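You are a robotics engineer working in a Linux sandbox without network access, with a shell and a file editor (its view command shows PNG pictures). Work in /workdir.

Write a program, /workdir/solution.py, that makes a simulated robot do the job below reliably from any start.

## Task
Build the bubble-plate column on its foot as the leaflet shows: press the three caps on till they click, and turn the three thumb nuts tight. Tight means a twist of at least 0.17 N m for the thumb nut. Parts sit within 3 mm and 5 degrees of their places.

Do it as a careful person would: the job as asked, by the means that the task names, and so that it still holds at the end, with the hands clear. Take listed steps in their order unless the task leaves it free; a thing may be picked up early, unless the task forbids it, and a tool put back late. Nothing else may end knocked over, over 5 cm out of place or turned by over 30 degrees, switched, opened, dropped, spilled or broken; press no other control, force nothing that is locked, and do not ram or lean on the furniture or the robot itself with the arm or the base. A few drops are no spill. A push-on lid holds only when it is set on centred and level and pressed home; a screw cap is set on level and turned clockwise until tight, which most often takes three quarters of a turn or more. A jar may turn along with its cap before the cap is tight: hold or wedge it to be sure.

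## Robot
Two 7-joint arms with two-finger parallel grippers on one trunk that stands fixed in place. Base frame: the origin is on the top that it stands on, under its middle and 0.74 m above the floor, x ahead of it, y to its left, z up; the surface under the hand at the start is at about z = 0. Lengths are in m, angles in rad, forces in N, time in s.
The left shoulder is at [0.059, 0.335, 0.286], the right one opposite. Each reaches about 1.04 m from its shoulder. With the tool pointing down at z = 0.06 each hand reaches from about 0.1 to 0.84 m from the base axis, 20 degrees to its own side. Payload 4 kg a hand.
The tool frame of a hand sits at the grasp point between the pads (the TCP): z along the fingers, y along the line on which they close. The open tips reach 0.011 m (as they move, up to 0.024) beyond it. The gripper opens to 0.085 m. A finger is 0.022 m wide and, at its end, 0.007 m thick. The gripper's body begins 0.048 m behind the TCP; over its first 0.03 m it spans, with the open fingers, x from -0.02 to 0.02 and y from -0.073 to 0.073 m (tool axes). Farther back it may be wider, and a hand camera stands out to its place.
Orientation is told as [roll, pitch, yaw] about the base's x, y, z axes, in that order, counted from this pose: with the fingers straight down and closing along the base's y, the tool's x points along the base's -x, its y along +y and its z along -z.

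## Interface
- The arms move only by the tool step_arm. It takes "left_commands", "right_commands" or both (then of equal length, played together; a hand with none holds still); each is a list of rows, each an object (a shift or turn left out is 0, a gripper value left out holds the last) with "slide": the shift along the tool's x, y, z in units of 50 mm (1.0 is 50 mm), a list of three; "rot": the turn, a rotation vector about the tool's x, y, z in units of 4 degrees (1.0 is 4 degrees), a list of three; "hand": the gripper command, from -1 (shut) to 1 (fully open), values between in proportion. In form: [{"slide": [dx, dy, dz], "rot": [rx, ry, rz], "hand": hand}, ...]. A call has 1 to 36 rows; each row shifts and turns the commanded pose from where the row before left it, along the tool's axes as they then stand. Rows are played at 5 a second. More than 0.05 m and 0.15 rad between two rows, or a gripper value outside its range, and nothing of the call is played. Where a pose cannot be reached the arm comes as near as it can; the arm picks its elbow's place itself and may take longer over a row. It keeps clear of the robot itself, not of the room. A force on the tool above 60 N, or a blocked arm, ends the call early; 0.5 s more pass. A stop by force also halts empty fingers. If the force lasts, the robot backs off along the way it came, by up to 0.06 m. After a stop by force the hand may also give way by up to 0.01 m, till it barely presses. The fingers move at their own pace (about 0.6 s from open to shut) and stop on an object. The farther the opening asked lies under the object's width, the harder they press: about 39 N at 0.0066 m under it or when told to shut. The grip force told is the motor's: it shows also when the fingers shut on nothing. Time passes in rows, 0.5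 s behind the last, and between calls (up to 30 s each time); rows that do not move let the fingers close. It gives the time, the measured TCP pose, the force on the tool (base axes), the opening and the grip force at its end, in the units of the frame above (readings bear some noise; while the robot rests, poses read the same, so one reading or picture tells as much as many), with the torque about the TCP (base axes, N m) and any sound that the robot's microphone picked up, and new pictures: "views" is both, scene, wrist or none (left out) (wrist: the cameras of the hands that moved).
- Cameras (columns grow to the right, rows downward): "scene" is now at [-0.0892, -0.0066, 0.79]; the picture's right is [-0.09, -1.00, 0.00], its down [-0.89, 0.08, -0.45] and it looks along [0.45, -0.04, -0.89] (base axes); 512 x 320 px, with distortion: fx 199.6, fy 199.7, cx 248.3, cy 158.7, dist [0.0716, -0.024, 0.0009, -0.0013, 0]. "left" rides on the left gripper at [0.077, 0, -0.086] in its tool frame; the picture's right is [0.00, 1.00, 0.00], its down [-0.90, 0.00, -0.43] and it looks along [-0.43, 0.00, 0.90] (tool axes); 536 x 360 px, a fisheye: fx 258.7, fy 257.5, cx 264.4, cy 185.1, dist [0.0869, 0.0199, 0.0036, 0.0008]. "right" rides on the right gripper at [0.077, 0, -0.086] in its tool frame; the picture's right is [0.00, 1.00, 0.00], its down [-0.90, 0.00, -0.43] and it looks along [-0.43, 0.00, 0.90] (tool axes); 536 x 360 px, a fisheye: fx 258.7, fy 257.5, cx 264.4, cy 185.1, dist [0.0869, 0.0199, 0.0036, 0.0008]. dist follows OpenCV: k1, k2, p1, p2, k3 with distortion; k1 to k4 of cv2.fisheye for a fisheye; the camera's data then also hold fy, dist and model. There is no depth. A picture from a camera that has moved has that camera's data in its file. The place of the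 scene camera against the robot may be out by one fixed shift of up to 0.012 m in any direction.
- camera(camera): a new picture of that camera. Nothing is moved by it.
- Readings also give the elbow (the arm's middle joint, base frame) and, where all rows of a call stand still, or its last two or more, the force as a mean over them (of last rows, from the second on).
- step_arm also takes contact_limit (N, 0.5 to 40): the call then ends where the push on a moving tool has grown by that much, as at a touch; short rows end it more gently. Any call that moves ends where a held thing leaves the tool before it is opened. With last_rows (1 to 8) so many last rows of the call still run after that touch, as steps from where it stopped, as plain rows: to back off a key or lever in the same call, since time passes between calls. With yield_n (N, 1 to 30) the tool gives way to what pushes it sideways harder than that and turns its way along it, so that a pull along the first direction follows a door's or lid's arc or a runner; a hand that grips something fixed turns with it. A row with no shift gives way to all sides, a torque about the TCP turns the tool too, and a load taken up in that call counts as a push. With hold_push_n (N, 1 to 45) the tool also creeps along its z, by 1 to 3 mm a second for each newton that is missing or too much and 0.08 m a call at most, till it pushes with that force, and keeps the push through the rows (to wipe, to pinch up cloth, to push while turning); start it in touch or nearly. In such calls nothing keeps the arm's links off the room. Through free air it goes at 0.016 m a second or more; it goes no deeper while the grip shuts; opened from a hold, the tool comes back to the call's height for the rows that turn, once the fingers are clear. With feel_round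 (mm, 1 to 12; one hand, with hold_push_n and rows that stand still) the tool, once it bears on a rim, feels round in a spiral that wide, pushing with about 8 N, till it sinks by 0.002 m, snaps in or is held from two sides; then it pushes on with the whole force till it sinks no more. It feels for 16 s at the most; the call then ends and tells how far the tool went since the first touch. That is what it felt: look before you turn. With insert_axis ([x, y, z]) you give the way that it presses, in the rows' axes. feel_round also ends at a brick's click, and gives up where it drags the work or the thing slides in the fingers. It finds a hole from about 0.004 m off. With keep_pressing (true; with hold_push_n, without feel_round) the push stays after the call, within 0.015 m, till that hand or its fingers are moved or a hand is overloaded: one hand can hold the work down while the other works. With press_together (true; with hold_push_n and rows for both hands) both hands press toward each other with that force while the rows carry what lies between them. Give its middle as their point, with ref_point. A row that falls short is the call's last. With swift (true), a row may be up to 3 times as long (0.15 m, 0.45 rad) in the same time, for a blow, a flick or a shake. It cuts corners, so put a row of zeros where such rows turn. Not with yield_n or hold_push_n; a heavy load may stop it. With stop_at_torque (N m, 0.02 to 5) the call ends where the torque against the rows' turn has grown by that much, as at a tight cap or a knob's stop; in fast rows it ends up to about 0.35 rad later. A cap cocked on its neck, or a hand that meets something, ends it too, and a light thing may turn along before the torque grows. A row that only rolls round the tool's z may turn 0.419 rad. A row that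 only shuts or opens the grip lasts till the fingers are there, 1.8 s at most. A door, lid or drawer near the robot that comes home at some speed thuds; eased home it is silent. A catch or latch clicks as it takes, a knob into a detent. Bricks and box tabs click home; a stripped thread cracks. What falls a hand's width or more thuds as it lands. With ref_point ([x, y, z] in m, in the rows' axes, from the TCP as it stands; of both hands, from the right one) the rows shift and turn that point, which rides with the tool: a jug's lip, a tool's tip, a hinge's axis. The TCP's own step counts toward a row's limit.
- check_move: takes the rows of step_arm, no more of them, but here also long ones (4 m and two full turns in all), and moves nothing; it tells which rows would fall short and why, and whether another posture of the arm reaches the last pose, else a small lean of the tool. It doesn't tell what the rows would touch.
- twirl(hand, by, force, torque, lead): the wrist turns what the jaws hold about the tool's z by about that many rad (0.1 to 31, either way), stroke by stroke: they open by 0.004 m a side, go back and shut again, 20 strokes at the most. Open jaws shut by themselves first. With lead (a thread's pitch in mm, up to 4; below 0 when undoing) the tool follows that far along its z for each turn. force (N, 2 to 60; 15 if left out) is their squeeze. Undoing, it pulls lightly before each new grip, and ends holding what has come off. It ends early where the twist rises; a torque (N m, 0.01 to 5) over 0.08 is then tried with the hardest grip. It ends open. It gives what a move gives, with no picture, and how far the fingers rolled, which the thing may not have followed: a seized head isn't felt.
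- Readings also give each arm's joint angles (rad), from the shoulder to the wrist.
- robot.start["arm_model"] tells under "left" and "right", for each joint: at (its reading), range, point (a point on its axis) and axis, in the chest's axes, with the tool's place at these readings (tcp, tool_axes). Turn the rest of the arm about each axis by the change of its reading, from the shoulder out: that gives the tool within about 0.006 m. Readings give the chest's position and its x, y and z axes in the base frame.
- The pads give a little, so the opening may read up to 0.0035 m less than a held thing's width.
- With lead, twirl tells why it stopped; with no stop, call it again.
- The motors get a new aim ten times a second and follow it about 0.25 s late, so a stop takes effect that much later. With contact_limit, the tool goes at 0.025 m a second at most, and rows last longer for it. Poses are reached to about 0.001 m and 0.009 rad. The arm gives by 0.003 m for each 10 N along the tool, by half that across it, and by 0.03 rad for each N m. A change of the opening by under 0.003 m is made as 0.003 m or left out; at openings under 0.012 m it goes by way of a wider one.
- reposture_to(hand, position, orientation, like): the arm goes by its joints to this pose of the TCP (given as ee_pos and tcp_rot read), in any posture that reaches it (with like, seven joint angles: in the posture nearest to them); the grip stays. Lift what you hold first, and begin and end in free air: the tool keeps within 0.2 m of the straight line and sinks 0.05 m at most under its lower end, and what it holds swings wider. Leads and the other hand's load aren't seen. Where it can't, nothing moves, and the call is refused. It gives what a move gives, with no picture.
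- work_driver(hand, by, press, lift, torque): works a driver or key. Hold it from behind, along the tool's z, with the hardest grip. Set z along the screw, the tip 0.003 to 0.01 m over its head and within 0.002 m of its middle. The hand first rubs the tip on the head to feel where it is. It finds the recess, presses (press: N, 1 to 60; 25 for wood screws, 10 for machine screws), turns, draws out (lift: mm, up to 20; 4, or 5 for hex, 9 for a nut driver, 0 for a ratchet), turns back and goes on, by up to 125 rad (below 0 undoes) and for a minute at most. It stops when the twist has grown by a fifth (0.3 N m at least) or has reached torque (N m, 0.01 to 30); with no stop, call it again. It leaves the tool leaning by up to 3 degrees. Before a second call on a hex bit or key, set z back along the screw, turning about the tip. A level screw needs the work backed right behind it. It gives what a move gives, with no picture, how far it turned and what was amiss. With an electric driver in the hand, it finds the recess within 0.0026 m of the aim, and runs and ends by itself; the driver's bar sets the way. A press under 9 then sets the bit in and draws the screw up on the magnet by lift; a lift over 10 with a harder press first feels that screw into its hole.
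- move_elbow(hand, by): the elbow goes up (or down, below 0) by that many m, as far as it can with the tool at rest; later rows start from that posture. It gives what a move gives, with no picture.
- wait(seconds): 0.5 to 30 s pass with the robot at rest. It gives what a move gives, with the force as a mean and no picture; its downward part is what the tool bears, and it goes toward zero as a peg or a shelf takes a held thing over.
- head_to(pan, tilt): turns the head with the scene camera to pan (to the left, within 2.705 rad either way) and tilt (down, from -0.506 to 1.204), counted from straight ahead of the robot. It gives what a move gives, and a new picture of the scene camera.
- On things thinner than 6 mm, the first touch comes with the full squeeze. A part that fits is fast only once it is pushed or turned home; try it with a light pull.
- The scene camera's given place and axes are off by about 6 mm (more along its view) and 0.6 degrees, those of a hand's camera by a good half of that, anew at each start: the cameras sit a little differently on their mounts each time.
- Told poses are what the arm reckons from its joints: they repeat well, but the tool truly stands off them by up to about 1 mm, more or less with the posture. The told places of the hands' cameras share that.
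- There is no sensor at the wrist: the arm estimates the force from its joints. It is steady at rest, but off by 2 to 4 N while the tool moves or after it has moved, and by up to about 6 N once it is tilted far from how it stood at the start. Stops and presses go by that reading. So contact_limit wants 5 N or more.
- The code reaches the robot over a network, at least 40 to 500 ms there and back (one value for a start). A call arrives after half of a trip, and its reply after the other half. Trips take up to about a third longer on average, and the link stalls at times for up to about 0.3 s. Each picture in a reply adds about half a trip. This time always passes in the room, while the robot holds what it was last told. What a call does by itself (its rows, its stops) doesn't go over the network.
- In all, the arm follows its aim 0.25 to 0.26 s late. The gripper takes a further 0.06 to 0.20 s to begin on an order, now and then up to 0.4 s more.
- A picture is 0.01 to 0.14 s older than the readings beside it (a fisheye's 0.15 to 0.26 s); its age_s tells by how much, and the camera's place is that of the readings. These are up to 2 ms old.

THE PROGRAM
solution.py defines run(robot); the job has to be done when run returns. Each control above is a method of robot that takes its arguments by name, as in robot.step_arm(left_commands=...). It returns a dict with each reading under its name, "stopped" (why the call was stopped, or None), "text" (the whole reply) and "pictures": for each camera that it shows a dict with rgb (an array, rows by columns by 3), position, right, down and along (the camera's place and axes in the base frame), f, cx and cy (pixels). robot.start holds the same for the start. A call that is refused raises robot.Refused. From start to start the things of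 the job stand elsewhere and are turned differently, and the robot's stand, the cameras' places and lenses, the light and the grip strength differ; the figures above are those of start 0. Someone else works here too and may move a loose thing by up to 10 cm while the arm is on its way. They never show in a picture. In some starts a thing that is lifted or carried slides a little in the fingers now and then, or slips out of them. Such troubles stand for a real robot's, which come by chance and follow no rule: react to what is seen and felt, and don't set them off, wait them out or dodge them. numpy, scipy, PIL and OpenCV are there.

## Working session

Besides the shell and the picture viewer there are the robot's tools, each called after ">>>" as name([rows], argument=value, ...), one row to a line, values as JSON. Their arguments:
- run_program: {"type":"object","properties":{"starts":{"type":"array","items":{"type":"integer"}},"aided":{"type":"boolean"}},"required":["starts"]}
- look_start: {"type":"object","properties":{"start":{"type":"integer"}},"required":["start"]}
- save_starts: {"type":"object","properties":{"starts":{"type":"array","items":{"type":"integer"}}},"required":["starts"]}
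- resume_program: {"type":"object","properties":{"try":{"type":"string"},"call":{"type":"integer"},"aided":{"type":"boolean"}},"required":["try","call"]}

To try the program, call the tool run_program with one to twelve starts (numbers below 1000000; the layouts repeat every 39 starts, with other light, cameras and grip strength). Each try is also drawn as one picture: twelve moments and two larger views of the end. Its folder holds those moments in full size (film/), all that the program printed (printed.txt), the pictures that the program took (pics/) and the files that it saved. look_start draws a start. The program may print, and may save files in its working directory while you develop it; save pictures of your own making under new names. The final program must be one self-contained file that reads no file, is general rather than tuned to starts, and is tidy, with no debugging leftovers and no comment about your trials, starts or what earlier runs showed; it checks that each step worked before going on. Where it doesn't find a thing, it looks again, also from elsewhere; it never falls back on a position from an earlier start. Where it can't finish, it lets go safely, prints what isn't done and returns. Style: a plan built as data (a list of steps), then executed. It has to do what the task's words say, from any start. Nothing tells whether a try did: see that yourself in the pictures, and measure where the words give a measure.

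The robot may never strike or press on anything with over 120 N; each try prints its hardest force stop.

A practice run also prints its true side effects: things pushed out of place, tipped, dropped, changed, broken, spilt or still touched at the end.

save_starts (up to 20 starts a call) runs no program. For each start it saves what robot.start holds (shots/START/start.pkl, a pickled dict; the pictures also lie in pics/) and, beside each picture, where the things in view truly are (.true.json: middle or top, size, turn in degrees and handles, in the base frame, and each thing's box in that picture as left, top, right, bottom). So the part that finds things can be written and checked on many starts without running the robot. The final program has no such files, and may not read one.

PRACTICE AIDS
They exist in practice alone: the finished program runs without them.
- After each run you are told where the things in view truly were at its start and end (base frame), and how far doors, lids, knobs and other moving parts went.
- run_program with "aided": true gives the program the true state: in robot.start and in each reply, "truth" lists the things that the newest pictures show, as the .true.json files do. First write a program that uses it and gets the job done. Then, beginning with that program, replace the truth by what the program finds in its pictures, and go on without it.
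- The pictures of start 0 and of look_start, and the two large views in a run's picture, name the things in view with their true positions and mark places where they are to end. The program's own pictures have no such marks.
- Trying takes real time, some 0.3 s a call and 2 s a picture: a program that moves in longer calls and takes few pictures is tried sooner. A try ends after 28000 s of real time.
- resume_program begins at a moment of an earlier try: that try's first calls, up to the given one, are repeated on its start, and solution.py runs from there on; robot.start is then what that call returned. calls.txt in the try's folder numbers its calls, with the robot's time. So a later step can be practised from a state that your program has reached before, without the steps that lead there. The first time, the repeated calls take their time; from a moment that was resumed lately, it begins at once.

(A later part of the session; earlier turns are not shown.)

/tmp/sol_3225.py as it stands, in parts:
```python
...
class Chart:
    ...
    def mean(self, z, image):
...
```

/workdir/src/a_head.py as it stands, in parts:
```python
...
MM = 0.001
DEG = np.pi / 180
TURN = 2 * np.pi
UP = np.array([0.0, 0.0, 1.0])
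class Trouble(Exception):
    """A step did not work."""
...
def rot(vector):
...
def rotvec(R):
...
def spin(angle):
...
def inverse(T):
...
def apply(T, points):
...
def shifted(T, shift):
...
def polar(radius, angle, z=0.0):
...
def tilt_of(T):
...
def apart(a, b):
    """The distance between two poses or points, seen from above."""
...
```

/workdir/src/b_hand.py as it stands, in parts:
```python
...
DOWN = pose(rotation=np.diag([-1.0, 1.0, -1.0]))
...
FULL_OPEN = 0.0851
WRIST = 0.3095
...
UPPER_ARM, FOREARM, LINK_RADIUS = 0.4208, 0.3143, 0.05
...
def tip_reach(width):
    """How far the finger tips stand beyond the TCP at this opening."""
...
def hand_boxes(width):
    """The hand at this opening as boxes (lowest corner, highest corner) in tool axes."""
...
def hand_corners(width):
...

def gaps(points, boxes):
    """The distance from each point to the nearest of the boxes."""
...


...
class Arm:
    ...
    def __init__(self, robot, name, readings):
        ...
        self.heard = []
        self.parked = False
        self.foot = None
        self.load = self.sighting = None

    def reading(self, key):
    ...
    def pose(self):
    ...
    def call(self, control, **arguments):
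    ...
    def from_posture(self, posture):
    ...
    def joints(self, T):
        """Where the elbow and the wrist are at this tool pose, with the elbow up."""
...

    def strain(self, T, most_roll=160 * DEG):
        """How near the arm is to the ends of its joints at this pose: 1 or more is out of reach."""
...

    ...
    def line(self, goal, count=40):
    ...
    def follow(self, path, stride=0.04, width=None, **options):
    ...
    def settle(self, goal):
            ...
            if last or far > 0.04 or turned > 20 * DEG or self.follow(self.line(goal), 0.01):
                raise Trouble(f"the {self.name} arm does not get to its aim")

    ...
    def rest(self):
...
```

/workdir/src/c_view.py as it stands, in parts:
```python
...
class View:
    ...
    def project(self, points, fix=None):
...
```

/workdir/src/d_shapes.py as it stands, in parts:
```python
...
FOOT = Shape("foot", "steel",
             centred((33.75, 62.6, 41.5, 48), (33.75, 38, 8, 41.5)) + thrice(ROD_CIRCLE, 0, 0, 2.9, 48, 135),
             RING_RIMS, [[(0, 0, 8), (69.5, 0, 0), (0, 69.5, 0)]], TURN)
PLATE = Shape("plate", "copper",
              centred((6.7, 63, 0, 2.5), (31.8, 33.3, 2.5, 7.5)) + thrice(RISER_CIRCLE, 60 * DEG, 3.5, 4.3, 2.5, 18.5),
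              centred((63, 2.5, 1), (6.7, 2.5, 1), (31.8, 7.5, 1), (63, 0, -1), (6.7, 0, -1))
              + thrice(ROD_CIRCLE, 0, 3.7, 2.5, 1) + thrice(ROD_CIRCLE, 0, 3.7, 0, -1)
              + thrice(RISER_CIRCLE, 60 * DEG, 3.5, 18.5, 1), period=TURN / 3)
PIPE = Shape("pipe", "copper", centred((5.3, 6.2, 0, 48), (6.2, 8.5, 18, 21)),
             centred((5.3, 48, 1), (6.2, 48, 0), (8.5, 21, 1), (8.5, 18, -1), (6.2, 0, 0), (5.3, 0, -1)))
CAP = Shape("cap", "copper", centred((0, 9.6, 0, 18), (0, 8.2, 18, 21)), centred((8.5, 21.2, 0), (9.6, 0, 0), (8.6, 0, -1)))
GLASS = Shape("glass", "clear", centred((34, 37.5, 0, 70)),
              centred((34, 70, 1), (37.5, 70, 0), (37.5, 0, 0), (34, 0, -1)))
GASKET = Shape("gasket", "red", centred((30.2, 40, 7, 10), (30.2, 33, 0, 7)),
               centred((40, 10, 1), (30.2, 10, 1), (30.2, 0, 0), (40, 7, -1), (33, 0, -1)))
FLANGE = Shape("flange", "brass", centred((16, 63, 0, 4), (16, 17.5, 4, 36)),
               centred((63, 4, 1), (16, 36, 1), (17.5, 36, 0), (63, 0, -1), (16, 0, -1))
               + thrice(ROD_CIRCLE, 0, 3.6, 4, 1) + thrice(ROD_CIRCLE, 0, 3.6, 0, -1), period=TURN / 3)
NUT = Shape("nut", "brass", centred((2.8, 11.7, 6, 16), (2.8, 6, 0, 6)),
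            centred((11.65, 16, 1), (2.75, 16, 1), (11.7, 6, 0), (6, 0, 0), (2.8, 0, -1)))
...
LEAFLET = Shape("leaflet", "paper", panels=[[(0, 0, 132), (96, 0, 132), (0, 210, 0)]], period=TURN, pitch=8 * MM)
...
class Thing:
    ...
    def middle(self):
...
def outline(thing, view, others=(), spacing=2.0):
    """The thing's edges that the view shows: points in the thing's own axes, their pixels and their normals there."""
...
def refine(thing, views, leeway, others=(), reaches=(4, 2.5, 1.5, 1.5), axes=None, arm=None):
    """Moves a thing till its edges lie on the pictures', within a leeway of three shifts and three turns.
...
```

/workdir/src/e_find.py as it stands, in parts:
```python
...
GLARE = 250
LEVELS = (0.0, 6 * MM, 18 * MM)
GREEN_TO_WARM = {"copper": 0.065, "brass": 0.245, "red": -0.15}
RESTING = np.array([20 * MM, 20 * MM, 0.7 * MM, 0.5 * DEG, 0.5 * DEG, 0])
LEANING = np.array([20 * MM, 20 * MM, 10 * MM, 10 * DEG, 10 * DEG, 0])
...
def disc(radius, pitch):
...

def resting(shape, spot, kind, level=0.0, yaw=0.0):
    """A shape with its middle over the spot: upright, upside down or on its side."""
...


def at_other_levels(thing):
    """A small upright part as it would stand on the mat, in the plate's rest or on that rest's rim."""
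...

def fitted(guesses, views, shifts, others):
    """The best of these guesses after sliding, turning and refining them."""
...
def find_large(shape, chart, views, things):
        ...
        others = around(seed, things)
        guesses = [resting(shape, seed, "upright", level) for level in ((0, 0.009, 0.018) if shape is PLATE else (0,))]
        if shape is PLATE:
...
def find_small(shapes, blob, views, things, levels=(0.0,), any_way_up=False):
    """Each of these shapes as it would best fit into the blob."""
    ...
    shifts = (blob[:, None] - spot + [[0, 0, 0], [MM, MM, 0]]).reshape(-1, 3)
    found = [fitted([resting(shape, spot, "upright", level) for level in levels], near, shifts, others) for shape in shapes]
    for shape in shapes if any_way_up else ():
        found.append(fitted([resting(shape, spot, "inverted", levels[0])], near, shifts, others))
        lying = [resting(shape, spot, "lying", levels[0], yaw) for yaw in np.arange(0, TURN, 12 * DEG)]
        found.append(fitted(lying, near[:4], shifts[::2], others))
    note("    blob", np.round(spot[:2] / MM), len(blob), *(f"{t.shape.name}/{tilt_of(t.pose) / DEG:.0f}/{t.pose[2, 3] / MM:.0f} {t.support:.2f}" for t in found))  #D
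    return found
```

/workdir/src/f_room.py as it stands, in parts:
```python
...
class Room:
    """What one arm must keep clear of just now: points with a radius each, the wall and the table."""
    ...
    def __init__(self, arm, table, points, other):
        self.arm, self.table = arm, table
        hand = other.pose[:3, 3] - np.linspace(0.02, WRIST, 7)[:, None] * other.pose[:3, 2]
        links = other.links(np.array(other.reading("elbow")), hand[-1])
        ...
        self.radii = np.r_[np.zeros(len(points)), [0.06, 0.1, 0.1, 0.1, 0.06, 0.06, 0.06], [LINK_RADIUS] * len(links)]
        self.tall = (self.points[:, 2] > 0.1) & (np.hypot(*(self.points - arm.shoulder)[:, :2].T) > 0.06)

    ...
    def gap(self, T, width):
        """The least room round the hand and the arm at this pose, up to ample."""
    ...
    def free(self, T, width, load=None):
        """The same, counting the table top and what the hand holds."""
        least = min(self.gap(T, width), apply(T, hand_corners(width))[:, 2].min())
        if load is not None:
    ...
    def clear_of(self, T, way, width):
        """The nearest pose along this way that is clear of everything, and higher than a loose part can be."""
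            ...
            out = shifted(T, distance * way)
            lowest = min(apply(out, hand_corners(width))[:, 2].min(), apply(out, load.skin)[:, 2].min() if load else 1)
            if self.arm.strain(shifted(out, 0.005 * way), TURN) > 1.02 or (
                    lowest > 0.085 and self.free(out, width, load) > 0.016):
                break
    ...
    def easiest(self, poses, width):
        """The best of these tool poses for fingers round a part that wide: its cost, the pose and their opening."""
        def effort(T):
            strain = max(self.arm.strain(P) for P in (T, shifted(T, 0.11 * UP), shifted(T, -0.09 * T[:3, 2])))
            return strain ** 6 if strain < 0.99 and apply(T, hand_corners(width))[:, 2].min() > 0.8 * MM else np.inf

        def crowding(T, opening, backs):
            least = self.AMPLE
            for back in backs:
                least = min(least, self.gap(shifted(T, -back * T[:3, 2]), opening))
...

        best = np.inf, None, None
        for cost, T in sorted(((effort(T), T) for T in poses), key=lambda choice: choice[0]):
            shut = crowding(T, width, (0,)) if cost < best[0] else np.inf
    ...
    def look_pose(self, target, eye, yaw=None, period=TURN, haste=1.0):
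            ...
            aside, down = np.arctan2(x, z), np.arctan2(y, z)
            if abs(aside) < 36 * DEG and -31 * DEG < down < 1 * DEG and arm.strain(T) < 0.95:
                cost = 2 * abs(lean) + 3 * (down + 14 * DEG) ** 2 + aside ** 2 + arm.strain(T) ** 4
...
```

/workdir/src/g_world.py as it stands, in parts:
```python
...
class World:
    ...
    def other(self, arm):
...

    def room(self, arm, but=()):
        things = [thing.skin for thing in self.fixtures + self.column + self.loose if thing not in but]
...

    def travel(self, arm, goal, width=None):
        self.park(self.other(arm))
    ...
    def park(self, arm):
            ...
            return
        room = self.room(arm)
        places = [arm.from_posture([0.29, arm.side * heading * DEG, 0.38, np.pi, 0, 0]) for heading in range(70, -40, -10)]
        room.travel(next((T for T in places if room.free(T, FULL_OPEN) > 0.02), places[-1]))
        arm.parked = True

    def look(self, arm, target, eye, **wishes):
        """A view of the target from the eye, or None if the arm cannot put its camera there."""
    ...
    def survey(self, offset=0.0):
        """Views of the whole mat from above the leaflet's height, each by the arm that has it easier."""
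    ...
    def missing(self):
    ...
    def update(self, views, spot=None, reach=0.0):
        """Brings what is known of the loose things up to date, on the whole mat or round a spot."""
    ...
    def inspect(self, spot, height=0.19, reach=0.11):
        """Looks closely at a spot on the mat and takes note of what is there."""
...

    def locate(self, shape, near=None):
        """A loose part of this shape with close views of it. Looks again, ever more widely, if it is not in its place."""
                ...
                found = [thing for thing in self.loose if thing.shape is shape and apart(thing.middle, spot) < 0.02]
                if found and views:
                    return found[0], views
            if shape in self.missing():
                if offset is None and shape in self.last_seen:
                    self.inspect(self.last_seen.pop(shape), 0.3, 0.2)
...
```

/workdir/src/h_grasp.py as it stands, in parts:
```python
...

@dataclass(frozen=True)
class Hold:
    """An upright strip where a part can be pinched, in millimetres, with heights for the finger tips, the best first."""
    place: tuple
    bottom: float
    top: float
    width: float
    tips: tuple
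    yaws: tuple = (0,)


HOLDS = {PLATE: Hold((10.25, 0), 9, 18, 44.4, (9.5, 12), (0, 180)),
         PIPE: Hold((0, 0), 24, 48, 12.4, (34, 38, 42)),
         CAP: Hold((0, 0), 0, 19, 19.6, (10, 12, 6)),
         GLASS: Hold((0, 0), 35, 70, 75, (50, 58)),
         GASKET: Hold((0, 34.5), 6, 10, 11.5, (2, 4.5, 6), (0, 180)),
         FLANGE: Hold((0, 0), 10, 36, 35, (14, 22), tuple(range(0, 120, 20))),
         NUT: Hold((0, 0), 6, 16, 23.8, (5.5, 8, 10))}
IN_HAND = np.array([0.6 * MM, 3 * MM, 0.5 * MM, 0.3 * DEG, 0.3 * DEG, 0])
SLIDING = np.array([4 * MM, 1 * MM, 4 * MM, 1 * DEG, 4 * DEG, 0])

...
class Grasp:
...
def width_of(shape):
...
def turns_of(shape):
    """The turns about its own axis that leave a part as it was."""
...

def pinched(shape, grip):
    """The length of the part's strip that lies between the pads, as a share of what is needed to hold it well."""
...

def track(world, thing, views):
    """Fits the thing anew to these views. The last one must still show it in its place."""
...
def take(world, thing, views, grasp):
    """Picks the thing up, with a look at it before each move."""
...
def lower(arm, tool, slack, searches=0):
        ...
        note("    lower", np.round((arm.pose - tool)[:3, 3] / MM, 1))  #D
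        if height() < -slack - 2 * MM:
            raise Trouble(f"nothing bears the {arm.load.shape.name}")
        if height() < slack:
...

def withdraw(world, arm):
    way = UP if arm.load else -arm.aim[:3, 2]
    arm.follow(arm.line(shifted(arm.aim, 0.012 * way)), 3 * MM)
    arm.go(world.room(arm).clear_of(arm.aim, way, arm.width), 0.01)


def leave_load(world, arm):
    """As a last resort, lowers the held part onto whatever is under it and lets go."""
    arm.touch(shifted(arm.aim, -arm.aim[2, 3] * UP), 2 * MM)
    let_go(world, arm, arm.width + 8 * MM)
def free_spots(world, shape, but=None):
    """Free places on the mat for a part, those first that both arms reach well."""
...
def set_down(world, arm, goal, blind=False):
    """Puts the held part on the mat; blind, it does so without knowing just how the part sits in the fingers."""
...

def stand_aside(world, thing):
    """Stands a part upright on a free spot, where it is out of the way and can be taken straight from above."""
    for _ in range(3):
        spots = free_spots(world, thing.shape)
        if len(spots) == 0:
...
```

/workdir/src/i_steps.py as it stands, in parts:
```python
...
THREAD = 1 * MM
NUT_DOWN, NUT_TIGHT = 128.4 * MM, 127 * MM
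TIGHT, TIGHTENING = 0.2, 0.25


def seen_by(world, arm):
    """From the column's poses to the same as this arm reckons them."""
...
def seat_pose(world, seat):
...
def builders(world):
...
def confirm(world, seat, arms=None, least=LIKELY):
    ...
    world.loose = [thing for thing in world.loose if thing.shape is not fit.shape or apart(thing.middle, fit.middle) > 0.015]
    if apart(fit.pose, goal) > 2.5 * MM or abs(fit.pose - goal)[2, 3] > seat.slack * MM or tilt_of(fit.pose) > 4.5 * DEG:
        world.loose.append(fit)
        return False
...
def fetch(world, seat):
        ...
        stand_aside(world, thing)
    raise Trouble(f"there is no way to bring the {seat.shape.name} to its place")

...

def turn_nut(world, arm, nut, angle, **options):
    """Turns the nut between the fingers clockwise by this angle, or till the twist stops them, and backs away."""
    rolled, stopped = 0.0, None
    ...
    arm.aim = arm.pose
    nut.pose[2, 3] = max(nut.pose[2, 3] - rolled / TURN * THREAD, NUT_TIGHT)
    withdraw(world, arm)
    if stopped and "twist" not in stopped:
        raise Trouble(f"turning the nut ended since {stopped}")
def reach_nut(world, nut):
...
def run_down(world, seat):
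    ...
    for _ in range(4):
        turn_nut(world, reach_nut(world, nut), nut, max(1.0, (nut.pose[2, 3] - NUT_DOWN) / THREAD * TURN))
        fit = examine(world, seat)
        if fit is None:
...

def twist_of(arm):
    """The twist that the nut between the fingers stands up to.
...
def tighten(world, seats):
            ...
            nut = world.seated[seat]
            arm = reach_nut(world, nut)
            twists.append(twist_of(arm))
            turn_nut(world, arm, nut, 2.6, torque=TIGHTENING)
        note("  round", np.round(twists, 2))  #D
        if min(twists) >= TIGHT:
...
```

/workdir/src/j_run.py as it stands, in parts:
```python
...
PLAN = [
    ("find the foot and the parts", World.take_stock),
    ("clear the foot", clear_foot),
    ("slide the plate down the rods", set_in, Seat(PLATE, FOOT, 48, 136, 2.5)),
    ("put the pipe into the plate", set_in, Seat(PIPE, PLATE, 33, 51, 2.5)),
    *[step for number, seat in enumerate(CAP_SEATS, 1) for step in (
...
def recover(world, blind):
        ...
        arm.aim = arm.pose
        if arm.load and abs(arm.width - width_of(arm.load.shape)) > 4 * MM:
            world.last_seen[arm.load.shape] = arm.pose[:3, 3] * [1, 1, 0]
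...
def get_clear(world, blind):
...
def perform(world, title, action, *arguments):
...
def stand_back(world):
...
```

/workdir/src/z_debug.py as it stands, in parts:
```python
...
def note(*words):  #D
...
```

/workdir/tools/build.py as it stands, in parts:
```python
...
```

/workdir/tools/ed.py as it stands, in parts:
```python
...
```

```bash
cd /workdir && grep -h "  grasp" runs/029*/log.txt runs/034*/log.txt | grep -v None | sed "s/[(',]//g" | awk '{a[$2]=a[$2]" "$4} END{for(k in a) print k":"a[k]}' | cut -c1-400
cp -r src /tmp/src_034 && python3 - <<'E'
import sys; sys.path.insert(0,'tools')
from ed import *
# ---- arm
sub('b','''        self.parked = False
        self.foot = None
''','''        self.parked, self.berth = False, None
        self.foot = None
        self.balked = []
''')
sub('b','''    def strain(self, T''','''    def body(self):
        """Points along the hand and the arm as they are now, and the room to be left round each."""
        hand = self.pose[:3, 3] - np.linspace(0.02, WRIST, 7)[:, None] * self.pose[:3, 2]
        links = self.links(np.array(self.reading("elbow")), hand[-1])
        return np.vstack([hand, links]), np.r_[0.06, 0.1, 0.1, 0.1, 0.06, 0.06, 0.06, [LINK_RADIUS + 0.025] * len(links)]

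    def shuns(self, T):
        """Whether the arm has failed to get to a pose much like this one before."""
        return any(apart(T, bad) < 0.03 and np.linalg.norm(rotvec(inverse(T) @ bad)) < 25 * DEG for bad in self.balked)

    def strain(self, T''')
sub('b','''                raise Trouble(f"the {self.name} arm does not get to its aim")''','''                self.balked.append(goal)
                raise Trouble(f"the {self.name} arm does not get to its aim")''')
# ---- room
cut('f','        hand = other.pose[:3, 3] - np','        self.tall =','''        self.points = np.vstack([points, other[0]])
        self.radii = np.r_[np.zeros(len(points)), other[1]]
''')
cut('f','        def effort(T):','        def crowding','''        def effort(T):
            if slant_cost(T) == np.inf or min(lowest(T, width), lowest(T, spread)) < 0.8 * MM or self.arm.shuns(T):
                return np.inf
            strain = max(self.arm.strain(P) for P in (T, shifted(T, 0.11 * UP), shifted(T, -0.09 * T[:3, 2])))
            return strain ** 6 + slant_cost(T) if strain < 0.99 else np.inf

''')
sub('f','        best = np.inf, None, None\n','        best, spread = (np.inf, None, None), round(min(width + 16 * MM, FULL_OPEN), 4)\n')
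sub('f','least = min(self.gap(T, width), apply(T, hand_corners(width))[:, 2].min())','least = min(self.gap(T, width), lowest(T, width))')
sub('f','''            lowest = min(apply(out, hand_corners(width))[:, 2].min(), apply(out, load.skin)[:, 2].min() if load else 1)
''','''            height = min(lowest(out, width), apply(out, load.skin)[:, 2].min() if load else 1)
''')
sub('f','lowest > 0.085 and','height > 0.085 and')
sub('f','arm.strain(T) < 0.95:','arm.strain(T) < 0.95 and not arm.shuns(T):')
sub('b','def gaps(','''def lowest(T, width):
    return (hand_corners(width) @ T[2, :3]).min() + T[2, 3]


def slant_cost(T):
    """What it costs to work with the tool slanted like this rather than straight down."""
    return 1 + T[2, 2] if T[2, 2] < -np.cos(68 * DEG) else np.inf


def gaps(''')
# ---- world
cut('g','    def room(self','    def travel','''    def room(self, arm, but=(), other=None):
        """The room for this arm; unless told where the other one is, it is taken to be parked."""
        things = [thing.skin for thing in self.fixtures + self.column + self.loose if thing not in but]
        return Room(arm, self.table, np.vstack([self.clutter, *things]), other or self.other(arm).berth)

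''')
sub('g','''        room = self.room(arm)
        places =''','''        room = self.room(arm, other=self.other(arm).body())
        places =''')
sub('g','        arm.parked = True\n','        arm.parked, arm.berth = True, arm.body()\n')
sub('g','''                if found and views:
                    return found[0], views
''','''                if found and views:
                    self.settle_way_up(found[0], views)
                    return found[0], views
''')
sub('g','    def locate(self','''    def settle_way_up(self, thing, views):
        """A small part looks much the same whichever way up it is, so every way is tried on it."""
        if thing.shape in TILTS:
            patch = thing.middle * [1, 1, 0] + disc(8 * MM, 2 * MM)
            level = thing.skin[:, 2].min() * (thing.skin[:, 2].min() > 4 * MM)
            best = max(find_small([thing.shape], patch, views, self.things(thing), (level,), True), key=lambda fit: fit.support)
            if best.support > thing.support + 0.02:
                thing.pose, thing.support = best.pose, best.support

    def locate(self''')
# ---- finding
cut('e','def resting(','def at_other_levels','''def resting(shape, spot, level=0.0, tilt=0.0, yaw=0.0):
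    """A shape that rests on this level with its middle over the spot, its top tilted toward the yaw."""
    rotation = spin(yaw) @ pose(rotation=rot([0, tilt, 0]))
    skin = apply(rotation, shape.skin)
    return Thing(shape, shifted(rotation, [*(spot - apply(rotation, shape.middle))[:2], level - skin[:, 2].min()]))


''')
sub('e','resting(shape, seed, "upright", level)','resting(shape, seed, level)')
sub('e','resting(shape, spot, "upright", level)','resting(shape, spot, level)')
cut('e','''        found.append(fitted([resting(shape, spot, "inverted"''','    note("    blob"','''        found.append(fitted([resting(shape, spot, levels[0], np.pi)], near, shifts, others))
        for tilt in TILTS[shape]:
            lying = [resting(shape, spot, levels[0], tilt, yaw) for yaw in np.arange(0, TURN, 12 * DEG)]
            found.append(fitted(lying, near[:4], shifts[::2], others))
''')
sub('e','LEVELS = (0.0, 6 * MM, 18 * MM)\n','LEVELS = (0.0, 6 * MM, 18 * MM)\nTILTS = {PIPE: [94 * DEG], CAP: [90 * DEG], NUT: [90 * DEG, 46 * DEG]}\n')
# ---- grasping
cut('h','@dataclass(frozen=True)\nclass Hold','IN_HAND =','''@dataclass(frozen=True)
class Hold:
    """Where a part can be pinched, in millimetres: upright strips (bottom, top) at a place, the part's width there,
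    heights for the finger tips when they come from above, the best first, and how far the tool may lean."""
    place: tuple
    strips: tuple
    width: float
    tips: tuple
    most_lean: int
    yaws: tuple = (0,)


HOLDS = {PLATE: Hold((10.25, 0), ((9, 18),), 44.4, (9.5, 12), 45, (0, 180)),
         PIPE: Hold((0, 0), ((24, 48), (0, 16)), 12.4, (34, 38, 42), 150),
         CAP: Hold((0, 0), ((0, 19),), 19.6, (10, 12, 6), 150),
         GLASS: Hold((0, 0), ((35, 70),), 75, (50, 58), 45),
         GASKET: Hold((0, 34.5), ((6, 10),), 11.5, (2, 4.5, 6), 30, (0, 180)),
         FLANGE: Hold((0, 0), ((10, 36),), 35, (14, 22), 45, tuple(range(0, 120, 20))),
         NUT: Hold((0, 0), ((6, 16),), 23.8, (5.5, 8, 10), 150)}
''')
cut('h','def pinched(','def track(','''def pinched(shape, strip, grip):
    """The length of the strip that lies between the pads, as a share of what is needed to hold the part well."""
    points = np.array([[*HOLDS[shape].place, z] for z in np.arange(strip[0] + 0.5, strip[1])]) * MM
    x, _, z = apply(inverse(grip), points).T
    return ((np.abs(x) < 9.5 * MM) & (z < tip_reach(width_of(shape)))).sum() / min(len(points), 10)


@lru_cache(maxsize=None)
def grips(shape, slanted):
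    """Tool poses in the part's own axes that hold it, each with a cost."""
    hold, width, found = HOLDS[shape], width_of(shape), []
    ways = [(0.3 * rank, hold.strips[0], tip, 0, 0) for rank, tip in enumerate(hold.tips)]
    ways += [(0.4 + abs(depth - 8) / 10, strip, np.mean(strip), lean, depth) for strip in hold.strips * slanted
             for lean in range(-hold.most_lean, hold.most_lean + 1, 15) if lean for depth in (8, 5, 2)]
    for (cost, strip, height, lean, depth), yaw, aside in itertools.product(ways, hold.yaws, (0, 4, -4, 8, -8)):
        grip = (pose(np.array([*hold.place, height]) * MM) @ spin(yaw * DEG) @ pose(rotation=rot([0, lean * DEG, 0]))
                @ DOWN @ pose([aside * MM, 0, depth * MM - tip_reach(width)]))
        share, skin = pinched(shape, strip, grip), apply(inverse(grip), shape.skin)
        if share >= 0.5 and gaps(skin, hand_boxes(round(width + 5 * MM, 4))).min() > 0.7 * MM:
            found.append((cost + (aside / 8) ** 2 + max(0, 1 - share), grip))
    return found


def plan_grasp(world, thing, goals, slanted):
    """The easiest way to take a thing such that the same grip can set it at a goal; goals are given with their arms."""
    shape, best, choices = thing.shape, Grasp(np.inf), []
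    rooms = {arm: world.room(arm, but=[thing]) for arm, _ in goals}
    turns = np.array(turns_of(shape))
    for cost, grip in grips(shape, slanted):
        least = sum(min(map(slant_cost, place @ turns @ grip)) for place in (thing.pose, goals[0][1]))
        choices.append((cost + least, cost, grip))
    for least, cost, grip in sorted(choices, key=lambda choice: choice[0]):
        if least >= best.cost - 0.15:
            break
        picks = {arm: room.easiest(thing.pose @ turns @ grip, width_of(shape)) for arm, room in rooms.items()}
        for arm, goal in goals:
            taking, tool, opening = picks[arm]
            if cost + taking < best.cost:
                total = cost + taking + rooms[arm].easiest(goal @ turns @ grip, width_of(shape))[0]
                best = Grasp(total, arm, tool, grip, opening, goal) if total < best.cost else best
    note("  grasp", shape.name, best.arm and (best.arm.name, round(best.cost, 2), best.opening, tell(inverse(thing.pose) @ best.tool @ DOWN), "tool", tell(best.tool @ DOWN)))  #D
    return best


''')
E
cat > /tmp/t1.py <<'E'
import sys; sys.path.insert(0,'/workdir/tools')
from lib import *
S.note=lambda *a: None
st=load('/workdir/shots/11/start.pkl')
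class R: start=st
w=World(R); w.table=table_of('034_start11')
for a in w.arms:
    T=a.from_posture([0.29,a.side*70*DEG,0.38,np.pi,0,0]); e,wr=a.joints(T)
    hand=T[:3,3]-np.linspace(0.02,WRIST,7)[:,None]*T[:3,2]; L=a.links(e,wr)
    a.berth=np.vstack([hand,L]),np.r_[0.06,.1,.1,.1,.06,.06,.06,[0.075]*len(L)]
w.column=[Thing(FOOT,pose([0.34,0.1,0]))]
w.fixtures.append(Thing(LEAFLET,pose([0.66,0.169,0])))
if __name__=='__main__':
  spot=np.array([0.38,-0.08,0])
  for shape in (NUT,CAP,PIPE):
    print(shape.name,len(grips(shape,True)))
    for tilt in TILTS[shape]+[np.pi]:
      out=[];t0=time.time()
      for yaw in np.arange(0,360,45) if tilt<3 else [0]:
        th=resting(shape,spot,0,tilt,yaw*DEG)
        g=plan_grasp(w,th,[(a,pose(spot)) for a in w.arms],True)
        out.append(f"{yaw}:{g.arm.name[0]}{g.cost:.1f}/{tilt_of(g.grip@DOWN)/DEG:.0f}" if g.arm else f"{yaw}:-")
      print('  ',round(tilt/DEG),*out,f"{time.time()-t0:.0f}s")
E
python3 /tmp/t1.py
```

```text
flange: 0.04 0.04 0.15 0.02 0.08 0.1 0.36 0.02
cap: 1.03 0.79 1.19 0.98 0.79 1.78 0.97 0.94 1.75 1.33 0.98 1.11 1.27 0.71 1.19 0.94 0.83 1.25 1.5 0.9 1.48 1.21 0.85 3.52 1.05 1.05 1.35
pipe: 2.21 0.63 1.38 0.57 0.78 1.68 1.37 1.46 1.58 0.59 0.75 1.15 2.01 0.66 2.05
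nut: 0.73 0.17 0.05 0.21 0.15 0.07 0.2 0.36 0.8 0.13 0.05 0.2 0.16 0.16 0.16 0.16 0.22 0.39 0.55 0.02 0.08 0.11 0.07 0.12 0.13 0.05 0.13 0.05 0.05 0.05 0.04 0.05 0.05 0.05 0.04 0.05 0.05 0.09 0.04 0.04 0.05 0.05 0.05 0.05 0.05 0.2 0.16
gasket: 1.12 0.75 0.66 0.75 0.78 0.78 0.8 0.86 0.75 0.75 0.74
plate: 0.15 0.38 0.13 0.16 0.15 1.13 0.19 0.19 0.15 0.2 0.21 0.16
glass: 0.06 0.02 0.04 0.02 0.08 0.11 0.06 0.02
nut 315
   90 0:r2.8/45 45:l2.2/45 90:r4.2/60 135:r3.0/60 180:l2.4/45 225:l2.2/45 270:r3.1/60 315:r2.4/45 6s
   46 0:r0.9/0 45:l0.6/0 90:l0.9/30 135:r1.0/30 180:l0.9/30 225:l0.6/0 270:r0.9/30 315:r0.6/0 2s
   180 0:- 0s
cap 315
   90 0:- 45:- 90:- 135:- 180:- 225:- 270:- 315:- 4s
   180 0:- 0s
pipe 342
   94 0:r2.8/60 45:l2.4/45 90:- 135:r2.9/60 180:l2.6/60 225:l2.6/60 270:r3.1/60 315:r2.7/45 4s
   180 0:- 0s
```

```bash
cd /workdir && python3 - <<'E'
import sys; sys.path.insert(0,'tools')
from ed import *
cut('h','    ways += [(0.4','    for (cost, strip','''    for strip, lean, depth in itertools.product(hold.strips * slanted, range(-hold.most_lean, hold.most_lean + 1, 15), (8, 5, 2)):
        heights = np.mean(strip) + np.array([0, 0.25 * np.ptp(strip) * np.sign(np.cos(lean * DEG))])
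        ways += [(0.4 + (8 - depth) / 10, strip, height, lean, depth) for height in heights if lean]
''')
cut('h','def stand_aside(',None,'''def clear_spot(world, shape):
    """A free place for a part, checked by a close look."""
    for _ in range(3):
        spots = free_spots(world, shape)
        if len(spots) == 0:
            break
        world.inspect(spots[0], 0.25, 0.13)
        if any(apart(spots[0], spot) < 1e-6 for spot in free_spots(world, shape)[:20]):
            return spots[0]
    raise Trouble("there is no free spot on the mat")


def plan_aside(world, thing, spot):
    """A grasp that stands the thing on the spot, or else lays it there such that the next one can stand it up."""
    def plan(start, goal):
        return plan_grasp(world, start, [(arm, goal) for arm in world.arms], True)

    grasp = plan(thing, pose(spot))
    if grasp.arm is None and thing.shape in TILTS:
        lying = [resting(thing.shape, spot, 0.0, TILTS[thing.shape][0], yaw) for yaw in np.arange(0, TURN, 45 * DEG)]
        lying.sort(key=lambda laid: plan(laid, pose(spot)).cost)
        grasp = min((plan(thing, laid.pose) for laid in lying[:4]), key=lambda choice: choice.cost)
    return grasp


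def stand_aside(world, thing, make_room=True):
    """Moves a part toward standing upright on a free spot, where it can be taken straight from above."""
    spot = clear_spot(world, thing.shape)
    thing, views = world.locate(thing.shape, thing.middle)
    grasp = plan_aside(world, thing, spot)
    neighbours = [other for other in world.loose if other is not thing and make_room]
    if grasp.arm is not None:
        take(world, thing, views, grasp)
        set_down(world, grasp.arm, grasp.goal)
    elif neighbours:
        stand_aside(world, min(neighbours, key=lambda other: apart(other.middle, thing.middle) - other.shape.radius), False)
    else:
        raise Trouble(f"there is no way to take the {thing.shape.name}")
''')
cut('i','    for _ in range(3):\n        thing, views = world.locate(seat.shape)','    raise Trouble(f"there is no way to bring','''    for most in (2.8, np.inf, np.inf, np.inf, np.inf):
        thing, views = world.locate(seat.shape)
        goals = [(arm, seen_by(world, arm) @ seat_pose(world, seat)) for arm in builders(world)]
        grasp = plan_grasp(world, thing, goals, False)
        if grasp.cost < most:
            take(world, thing, views, grasp)
            return grasp.arm
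        stand_aside(world, thing)
''')
sub('i','''    if apart(fit.pose, goal) > 2.5 * MM or abs(fit.pose - goal)[2, 3] > seat.slack * MM or tilt_of(fit.pose) > 4.5 * DEG:
''','''    if apart(fit.pose, goal) > 2.5 * MM or not -5 * MM < (fit.pose - goal)[2, 3] < seat.slack * MM or tilt_of(fit.pose) > 4.5 * DEG:
''')
sub('h','''        if height() < -slack - 2 * MM:
''','''        if abs(arm.width - width_of(arm.load.shape)) > 4 * MM or apart(arm.pose, tool) > 5 * MM:
            raise Trouble(f"the {arm.load.shape.name} has slid off its place")
        if height() < -slack - 2 * MM:
''')
cut('h','def withdraw(','def leave_load','''def withdraw(world, arm):
    way = UP if arm.load else -arm.aim[:3, 2]
    arm.follow(arm.line(shifted(arm.aim, 0.012 * way)), 3 * MM)
    arm.follow(arm.line(world.room(arm).clear_of(arm.aim, way, arm.width)), 0.01)
    arm.rest()
    arm.aim = arm.pose


''')
sub('j','if arm.load and abs(arm.width - width_of(arm.load.shape)) > 4 * MM:','if arm.load and arm.width < 3 * MM:')
cut('i','def twist_of(',None,'''def stands_fast(arm):
    """Whether the nut between the fingers stays put when they turn.

    The wrist's torque reading is too rough for a thumb nut, so the pads serve as a slip clutch: with this squeeze it
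    takes some 0.25 N m to make them ride up over the corners of the nut's facets, which shows in their opening.
    """
    for under in (2 * MM, 5.5 * MM, width_of(NUT)):
        arm.grip(width_of(NUT) - under)
        if arm.reading("grasp_force") >= SQUEEZE:
            break
    if abs(arm.width - width_of(NUT)) > 3 * MM:
        raise Trouble("the fingers did not close on the nut")
    widths = [arm.width]
    while len(widths) < 18 and widths[-1] - min(widths) < FACET_RISE:
        arm.follow([arm.aim @ spin(3.5 * DEG)])
        widths.append(arm.width)
    note("    slip test", arm.reading("grasp_force"), np.round(np.array(widths) / MM, 1))  #D
    arm.grip(width_of(NUT) + 10 * MM)
    return widths[-1] - min(widths) >= FACET_RISE


def tighten(world, seats):
    """Tightens the nuts by turns, a little at a time so that the flange stays level, until all three stand fast."""
    for _ in range(12):
        fast = []
        for nut in map(world.seated.get, seats):
            arm = reach_nut(world, nut)
            fast.append(stands_fast(arm))
            if not fast[-1]:
                turn_nut(arm, nut, 2.6, torque=TIGHT)
            withdraw(world, arm)
        note("  round", fast)  #D
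        if all(fast):
            return
    raise Trouble("the nuts do not get tight")
''')
sub('i','def turn_nut(world, arm, nut,','def turn_nut(arm, nut,')
sub('i',', or till the twist stops them, and backs away."""',', or till the twist stops them."""')
sub('i','''NUT_TIGHT)
    withdraw(world, arm)
''','''NUT_TIGHT)
''')
sub('i','''        turn_nut(world, reach_nut(world, nut), nut, max(1.0, (nut.pose[2, 3] - NUT_DOWN) / THREAD * TURN))
''','''        arm = reach_nut(world, nut)
        turn_nut(arm, nut, max(1.0, (nut.pose[2, 3] - NUT_DOWN) / THREAD * TURN))
        withdraw(world, arm)
''')
sub('i','TIGHT, TIGHTENING = 0.2, 0.25\n','TIGHT, SQUEEZE, FACET_RISE = 0.22, 27, 0.5 * MM\n')
E
cat >> /tmp/t1.py <<'E'
      if tilt>3:
        t0=time.time(); g=plan_aside(w,th,spot+[0,-0.1,0]); print('     aside',g.cost,tell(g.goal),tilt_of(g.grip@DOWN)/DEG,time.time()-t0)
E
python3 /tmp/t1.py
```

```text
nut 585
   90 0:r2.3/60 45:l2.0/60 90:r3.6/60 135:r3.0/60 180:l2.1/60 225:l2.0/60 270:l2.8/60 315:r2.3/60 11s
   46 0:r0.7/15 45:l0.6/0 90:l0.6/30 135:r0.7/30 180:l0.6/30 225:l0.6/0 270:r0.7/30 315:r0.6/0 2s
   180 0:- 0sTraceback (most recent call last):
  File "/tmp/t1.py", line 25, in <module>
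    t0=time.time(); g=plan_aside(w,th,spot+[0,-0.1,0]); print('     aside',g.cost,tell(g.goal),tilt_of(g.grip@DOWN)/DEG,time.time()-t0)
                                                                                  ~~~~^^^^^^^^
  File "/tmp/sol_5394.py", line 1966, in tell
    return f"{np.round(T[:3, 3] / MM, 1)} yaw {yaw_of(T) / DEG:.1f} tilt {tilt_of(T) / DEG:.1f}"  #D
                       ~^^^^^^^
TypeError: 'NoneType' object is not subscriptable
```

```bash
cd /workdir && python3 - <<'E'
import sys; sys.path.insert(0,'tools')
from ed import *
cut('h','''    if grasp.arm is None and thing.shape in TILTS:''','    return grasp','''    if grasp.arm is None and thing.shape in TILTS:
        shape, tilt = thing.shape, TILTS[thing.shape][0]
        yaws = sorted(np.arange(0, TURN, 45 * DEG), key=lambda yaw: plan(resting(shape, spot, 0.0, tilt, yaw), pose(spot)).cost)
        for short in (0, 15 * DEG):
            if grasp.arm is None:
                grasps = [plan(thing, resting(shape, spot, 0.0, tilt + short, yaw).pose) for yaw in yaws[:4]]
                grasp = min(grasps, key=lambda choice: choice.cost)
''')
E
sed -i 's/g.cost,tell(g.goal),tilt_of(g.grip@DOWN)\/DEG,/g.cost,g.arm and (tell(g.goal),tell(g.grip@DOWN)),/' /tmp/t1.py; python3 /tmp/t1.py
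```

```text
nut 585
   90 0:r2.3/60 45:l2.0/60 90:r3.6/60 135:r3.0/60 180:l2.1/60 225:l2.0/60 270:l2.8/60 315:r2.3/60 11s
   46 0:r0.7/15 45:l0.6/0 90:l0.6/30 135:r0.7/30 180:l0.6/30 225:l0.6/0 270:r0.7/30 315:r0.6/0 2s
   180 0:- 0s
     aside 2.2826161354442918 ('[ 385.5 -174.5   15.4] yaw -135.0 tilt 105.0', '[ 12.8   0.  -10. ] yaw 0.0 tilt 135.0') 12.819733142852783
cap 615
   90 0:l2.6/60 45:l2.2/30 90:r3.9/60 135:r2.8/60 180:l2.5/60 225:l2.4/45 270:r2.9/60 315:r2.6/60 7s
   180 0:- 0s
     aside 1.8476546225381938 ('[ 387.4 -172.6    9.6] yaw -135.0 tilt 90.0', '[16.5  0.  -6.1] yaw 0.0 tilt 135.0') 24.120407819747925
pipe 672
   94 0:l2.7/60 45:l2.3/60 90:r2.8/60 135:r2.6/60 180:l2.4/60 225:l2.3/60 270:r3.1/60 315:r2.6/60 6s
   180 0:- 0s
     aside 1.6828894375798384 ('[ 396.9 -163.1    9.9] yaw -135.0 tilt 94.0', '[18.9  0.  -2.3] yaw 0.0 tilt 120.0') 23.632627248764038
```

```bash
cd /workdir && cat > /tmp/drop.py <<'E'
def run(robot):
    robot=spy(robot); world=World(robot); rng=np.random.default_rng(int(robot.start['left_ee_pos'][0]*1e4))
    perform(world,*PLAN[0]); perform(world,*PLAN[1])
    used=[]
    def test(world,shape,tilt):
        first=[t for t in world.loose if t.shape is shape]
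        if not first: raise Trouble('none')
        thing,views=world.locate(shape,first[rng.integers(len(first))].middle)
        spot=free_spots(world,shape)[0]
        grasp=plan_grasp(world,thing,[(a,pose(spot)) for a in world.arms],False)
        if grasp.arm is None: print(shape.name,'no grasp'); return
        take(world,thing,views,grasp); arm=grasp.arm
        Ts=[pose(spot+0.085*UP,rot(polar(tilt*DEG,a)))@spin(b)@inverse(arm.load.pose) for a in np.arange(0,TURN,0.5) for b in np.arange(0,TURN,0.5)]
        T=world.room(arm).easiest(Ts,width_of(shape))[1]
        world.travel(arm,T); arm.grip(FULL_OPEN); arm.load=None; arm.call('wait',seconds=2.0)
        before=list(world.loose)
        world.last_seen[shape]=spot; world.inspect(spot,0.3,0.2)
        if shape in world.missing(): world.update(world.survey())
        new=[t for t in world.loose if t not in before and t.shape is shape]
        if not new: print(shape.name,'LOST'); return
        thing=new[0]; line=[]
        try:
          for k in range(4):
            thing,views=world.locate(shape,thing.middle)
            line.append(f"{tilt_of(thing.pose)/DEG:.0f}({versus(thing).split()[-1]}) s{thing.support:.2f}")
            note('RESULT',shape.name,tell(thing.pose),thing.support,versus(thing))
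            if tilt_of(thing.pose)<12*DEG: break
            stand_aside(world,thing); thing=world.loose[-1]
        finally: print(shape.name,tilt,' > '.join(line))
    for shape,tilt in [(PIPE,20),(NUT,30),(CAP,30),(NUT,60),(CAP,60),(NUT,45),(CAP,45),(GLASS,0),(GASKET,0)]:
        note('STEP',shape.name,tilt)
        try: test(world,shape,tilt)
        except Trouble as t:
            print('trouble',t); note('TROUBLE',t); any(get_clear(world,b) for b in (False,True,True))
    stand_back(world); note('END')
E
python3 tools/build.py /tmp/drop.py
```

```text
(no output)
```

>>> run_program(starts=[25,1], aided=true)

```text
start 25: the program ran to its end; ended at 1913 s after 1063 calls; force stops 0; side effects: none; picture: runs/036_start25/film.png
truly, at the start (base frame, m): bubble plate middle [0.359, 0.15, 0.027], turned -73.0 degrees; overflow pipe middle [0.244, 0.279, 0.024], turned 130.0 degrees; sight glass middle [0.169, -0.031, 0.035], turned -169.0 degrees; red gasket middle [0.226, -0.218, 0.005], turned -104.0 degrees; brass flange middle [0.384, -0.187, 0.018], turned 74.0 degrees; bubble cap middle [0.27, 0.334, 0.011], turned -28.0 degrees; bubble cap middle [0.175, 0.098, 0.011], turned -64.0 degrees; bubble cap middle [0.49, 0.0, 0.011], turned -110.0 degrees; thumb nut middle [0.241, -0.428, 0.008], turned -14.0 degrees; thumb nut middle [0.372, -0.3, 0.008], turned -169.0 degrees; thumb nut middle [0.401, -0.402, 0.008], turned -123.0 degrees; leaflet middle [0.663, 0.0, 0.133], turned -90.0 degrees; plate rest middle [0.359, 0.15, 0.009], turned -88.0 degrees; peg block middle [0.38, 0.32, 0.015], turned -90.0 degrees
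truly, at the end (base frame, m): bubble plate middle [0.359, 0.15, 0.027], turned -73.0 degrees; overflow pipe middle [0.5, -0.099, 0.024], turned 83.0 degrees; sight glass middle [0.191, 0.132, 0.035], turned 118.0 degrees; red gasket middle [0.157, -0.072, 0.005], turned -97.0 degrees; brass flange middle [0.384, -0.187, 0.018], turned 74.0 degrees; bubble cap middle [0.27, 0.334, 0.011], turned -28.0 degrees; bubble cap middle [0.188, 0.028, 0.011], turned -140.0 degrees; bubble cap middle [0.49, 0.0, 0.011], turned -110.0 degrees; thumb nut middle [0.241, -0.428, 0.008], turned -14.0 degrees; thumb nut middle [0.372, -0.3, 0.008], turned -169.0 degrees; thumb nut middle [0.508, 0.022, 0.008], turned 2.0 degrees
pipe 20 91(94) s0.45 > 0(0) s0.61
nut 30 46(45) s0.73 > 0(0) s0.76
cap 30 0(180) s0.59
nut 60 0(180) s0.52
cap 60 89(90) s0.61 > 90(89) s0.65 > 0(0) s0.83
nut no grasp
cap 45 0(0) s0.74
glass 0 0(0) s0.49
gasket 0 0(0) s0.82

start 1: the program crashed; ended at 1490 s after 785 calls; force stops 0; side effects: column seal is still touched; picture: runs/036_start1/film.png
truly, at the start (base frame, m): bubble plate middle [0.649, -0.041, 0.027], turned -16.0 degrees; overflow pipe middle [0.835, -0.095, 0.024], turned -101.0 degrees; sight glass middle [0.431, -0.117, 0.035], turned 78.0 degrees; red gasket middle [0.281, 0.207, 0.005], turned -134.0 degrees; brass flange middle [0.25, -0.045, 0.018], turned -46.0 degrees; bubble cap middle [0.566, 0.075, 0.011], turned -140.0 degrees; bubble cap middle [0.482, 0.195, 0.011], turned 159.0 degrees; bubble cap middle [0.694, 0.124, 0.011], turned -31.0 degrees; thumb nut middle [0.389, 0.197, 0.008], turned -108.0 degrees; thumb nut middle [0.093, -0.168, 0.008], turned -64.0 degrees; thumb nut middle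 [0.127, 0.077, 0.008], turned -119.0 degrees; leaflet middle [0.463, -0.286, 0.133], turned -179.0 degrees
truly, at the end (base frame, m): bubble plate middle [0.649, -0.041, 0.027], turned -16.0 degrees; overflow pipe middle [0.835, -0.095, 0.024], turned -101.0 degrees; sight glass middle [0.568, 0.161, 0.035], turned 121.0 degrees; red gasket middle [0.281, 0.209, 0.092], turned -134.0 degrees; brass flange middle [0.25, -0.045, 0.018], turned -46.0 degrees; bubble cap middle [0.381, 0.196, 0.011], turned -140.0 degrees; bubble cap middle [0.122, 0.13, 0.01], turned 156.0 degrees; bubble cap middle [0.694, 0.124, 0.011], turned -31.0 degrees; thumb nut middle [0.305, 0.094, 0.008], turned -33.0 degrees; thumb nut middle [0.479, 0.199, 0.008], turned 76.0 degrees; thumb nut middle [0.218, 0.102, 0.008], turned -110.0 degrees; plate rest middle [0.664, -0.025, 0.009], turned -168.0 degrees
pipe no grasp
nut 30 0(0) s0.70
cap 30 0(0) s0.83
nut 60 89(90) s0.58 > 0(0) s0.74
cap 60 92(90) s0.45
trouble the fingers did not close on the cap
nut 45 0(0) s0.72
cap 45 0(0) s0.77
glass 0 0(0) s0.48
Traceback (most recent call last):
  File "solution.py", line 2027, in run
    try: test(world,shape,tilt)
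         ~~~~^^^^^^^^^^^^^^^^^^
  File "solution.py", line 2010, in test
    world.travel(arm,T); arm.grip(FULL_OPEN); arm.load=None; arm.call('wait',seconds=2.0)
    ~~~~~~~~~~~~^^^^^^^
  File "solution.py", line 1131, in travel
    self.room(arm).travel(goal, width)
    ~~~~~~~~~~~~~~~~~~~~~^^^^^^^^^^^^^
  File "solution.py", line 1079, in travel
    legs = self.route(goal, max(arm.width, width or 0))
  File "solution.py", line 1056, in route
    a, b = arm.present_posture(), arm.posture(goal)
                                  ~~~~~~~~~~~^^^^^^
  File "solution.py", line 212, in posture
    out = T[:3, 3] - WRIST * T[:3, 2] - self.shoulder
          ~^^^^^^^
TypeError: 'NoneType' object is not subscriptable
```

```bash
cd /workdir; grep -n "RESULT\|blob\|STEP\|picture" runs/036_start25/log.txt | sed 's/  */ /g' | awk '/picture/{p=$3; next} {print p, $0}' | cut -c1-200 | sed -n '/STEP cap 30/,/STEP cap 60/p'; sed -n '/STEP cap 60/,/STEP nut 45/p' runs/036_start1/log.txt | grep -v "^      \[\|crept" | sed 's/  */ /g' | cut -c1-200 | tail -32
```

```text
v085 397:STEP cap 30
v088 410: blob [175. 98.] 49 cap/0/-1 0.79 cap/180/20 0.47 cap/89/11 0.38
v095 452: blob [468. 177.] 69 cap/0/0 0.57
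v095 453: blob [384. 292.] 71 cap/0/0 0.12
v098 465: blob [470. 179.] 49 cap/0/1 0.59 cap/180/21 0.55 cap/89/10 0.43
v098 466:RESULT cap [469.5 178.8 0.8] yaw 0.0 tilt 0.3 0.5855101672375614 TRUE-EST [-0.5 0.2 -0.3] yaw 164.0 tilt 180
v098 467:STEP nut 60
v101 477: blob [479. 200.] 49 nut/0/-0 0.76 nut/180/16 0.37 nut/89/12 0.41 nut/43/3 0.43
v108 515: blob [508. 22.] 126 nut/0/-0 0.49
v108 516: blob [383. 292.] 74 nut/0/-0 0.15
v111 527: blob [508. 21.] 49 nut/0/5 0.52 nut/180/19 0.42 nut/87/16 0.37 nut/46/8 0.42
v111 528:RESULT nut [508.1 21.4 4.6] yaw 0.0 tilt 0.1 0.5175641800824752 TRUE-EST [-0.2 0.6 -4.6] yaw 2.0 tilt 180
v111 529:STEP cap 60
 again nut [218.8 101.8 0.1] yaw -0.0 tilt 0.1 0.74
 again cap [121.3 119.6 19.2] yaw 69.0 tilt 90.9 0.51
 picture v095 right
 picture v096 right
 picture v097 right
 again nut [219. 102. 0.4] yaw 0.0 tilt 0.3 0.74
 again cap [119.9 120.9 18.4] yaw 65.9 tilt 91.2 0.38
 blob [124. 130.] 49 cap/0/9 0.36 cap/180/29 0.32 cap/91/18 0.38
 grasp cap None
 grasp cap ('left', 3.4, 0.0356, '[-18.6 -1.3 27.2] yaw 4.0 tilt 45.0', 'tool', '[156.7 18.7 28.2] yaw 1.7 tilt 45.1')
 grasp cap None
 grasp cap None
 grasp cap None
 grasp cap None
 grasp cap None
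 grasp cap None
 grasp cap None
 grasp cap ('right', 0.62, 0.0356, '[-16.2 -2.3 14.2] yaw -172.0 tilt 90.0', 'tool', '[127.9 133.3 34.3] yaw -114.1 tilt 8.0')
 grasp cap ('right', 0.62, 0.0356, '[-16.2 -2.3 14.2] yaw -172.0 tilt 90.0', 'tool', '[127.9 133.3 34.3] yaw -114.1 tilt 8.0')
 grasp cap ('right', 0.83, 0.0356, '[-19.2 -2.7 9.5] yaw -172.0 tilt 90.0', 'tool', '[126.4 128.8 37.4] yaw -114.1 tilt 8.0')
 grasp cap ('right', 0.78, 0.0356, '[-19.2 -2.7 9.5] yaw -172.0 tilt 90.0', 'tool', '[126.4 128.8 37.4] yaw -114.1 tilt 8.0')
 picture v098 right
 track cap [-0.3 -1.1 0. ] 0.44 0.44
 -> [119.7 121. 18.6] yaw -106.3 tilt 91.6 TRUE-EST [-0. -1.6 -8.3] yaw 69.0 tilt 90
 picture v099 right
 track cap [-0.6 -0.1 -0.1] 0.48 0.48
 -> [119.5 121.2 18.9] yaw -106.5 tilt 93.1 TRUE-EST [ 0.2 -1.8 -8.3] yaw 69.0 tilt 90
 picture v100 right
 track cap [ 0. -0.4 -0.1] 0.34 0.34
 -> [119.4 121.2 19.1] yaw -106.3 tilt 94.2 TRUE-EST [ 0.3 -1.8 -8.4] yaw 69.0 tilt 90
TROUBLE the fingers did not close on the cap
STEP nut 45
```

```bash
cd /workdir && cat > /tmp/t2.py <<'E'
import sys; sys.path.insert(0,'/workdir/tools')
from lib import *
def get(run,a,b):
    V,T,A=shots(run,a,b)
    for v in V: v.arm.camera_fix=v.fix
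    return V,T
if __name__=='__main__':
  ims=[]
  for run,a,b,shape,spot,tilt,yaw in [('036_start25',96,99,CAP,(0.4695,0.179),180,0),('036_start25',109,112,NUT,(0.508,0.0218),180,0),('036_start1',95,98,CAP,(0.122,0.13),90,-111)]:
    V,T=get(run,a,b)
    th=refine(resting(shape,np.array([*spot,0]),0,tilt*DEG,yaw*DEG),V,RESTING,(),(2,1.5)); print(tell(th.pose),th.support)
    for v in V:
        o=overlay(v,[th],size=200); ims.append(o)
        px=v.project(th.middle[None])[0]; z=200/(np.ptp(outline(th,v)[1],axis=0).max()+20)
        M=np.array([[z,0,100-z*px[0]],[0,z,100-z*px[1]]]); ims.append(cv2.warpAffine(v.lens['rgb'],M,(200,200),flags=cv2.INTER_CUBIC)[::-1,::-1])
  save(tile(ims,6))
E
python3 /tmp/t2.py
```

```text
[469.7 178.9  20.8] yaw 25.0 tilt 180.0 0.5428695813086605
[508.2  21.4  15.9] yaw -81.4 tilt 179.9 0.7369747319156661
[126.4 140.5   9.6] yaw -111.0 tilt 90.1 0.3580787063259478
```

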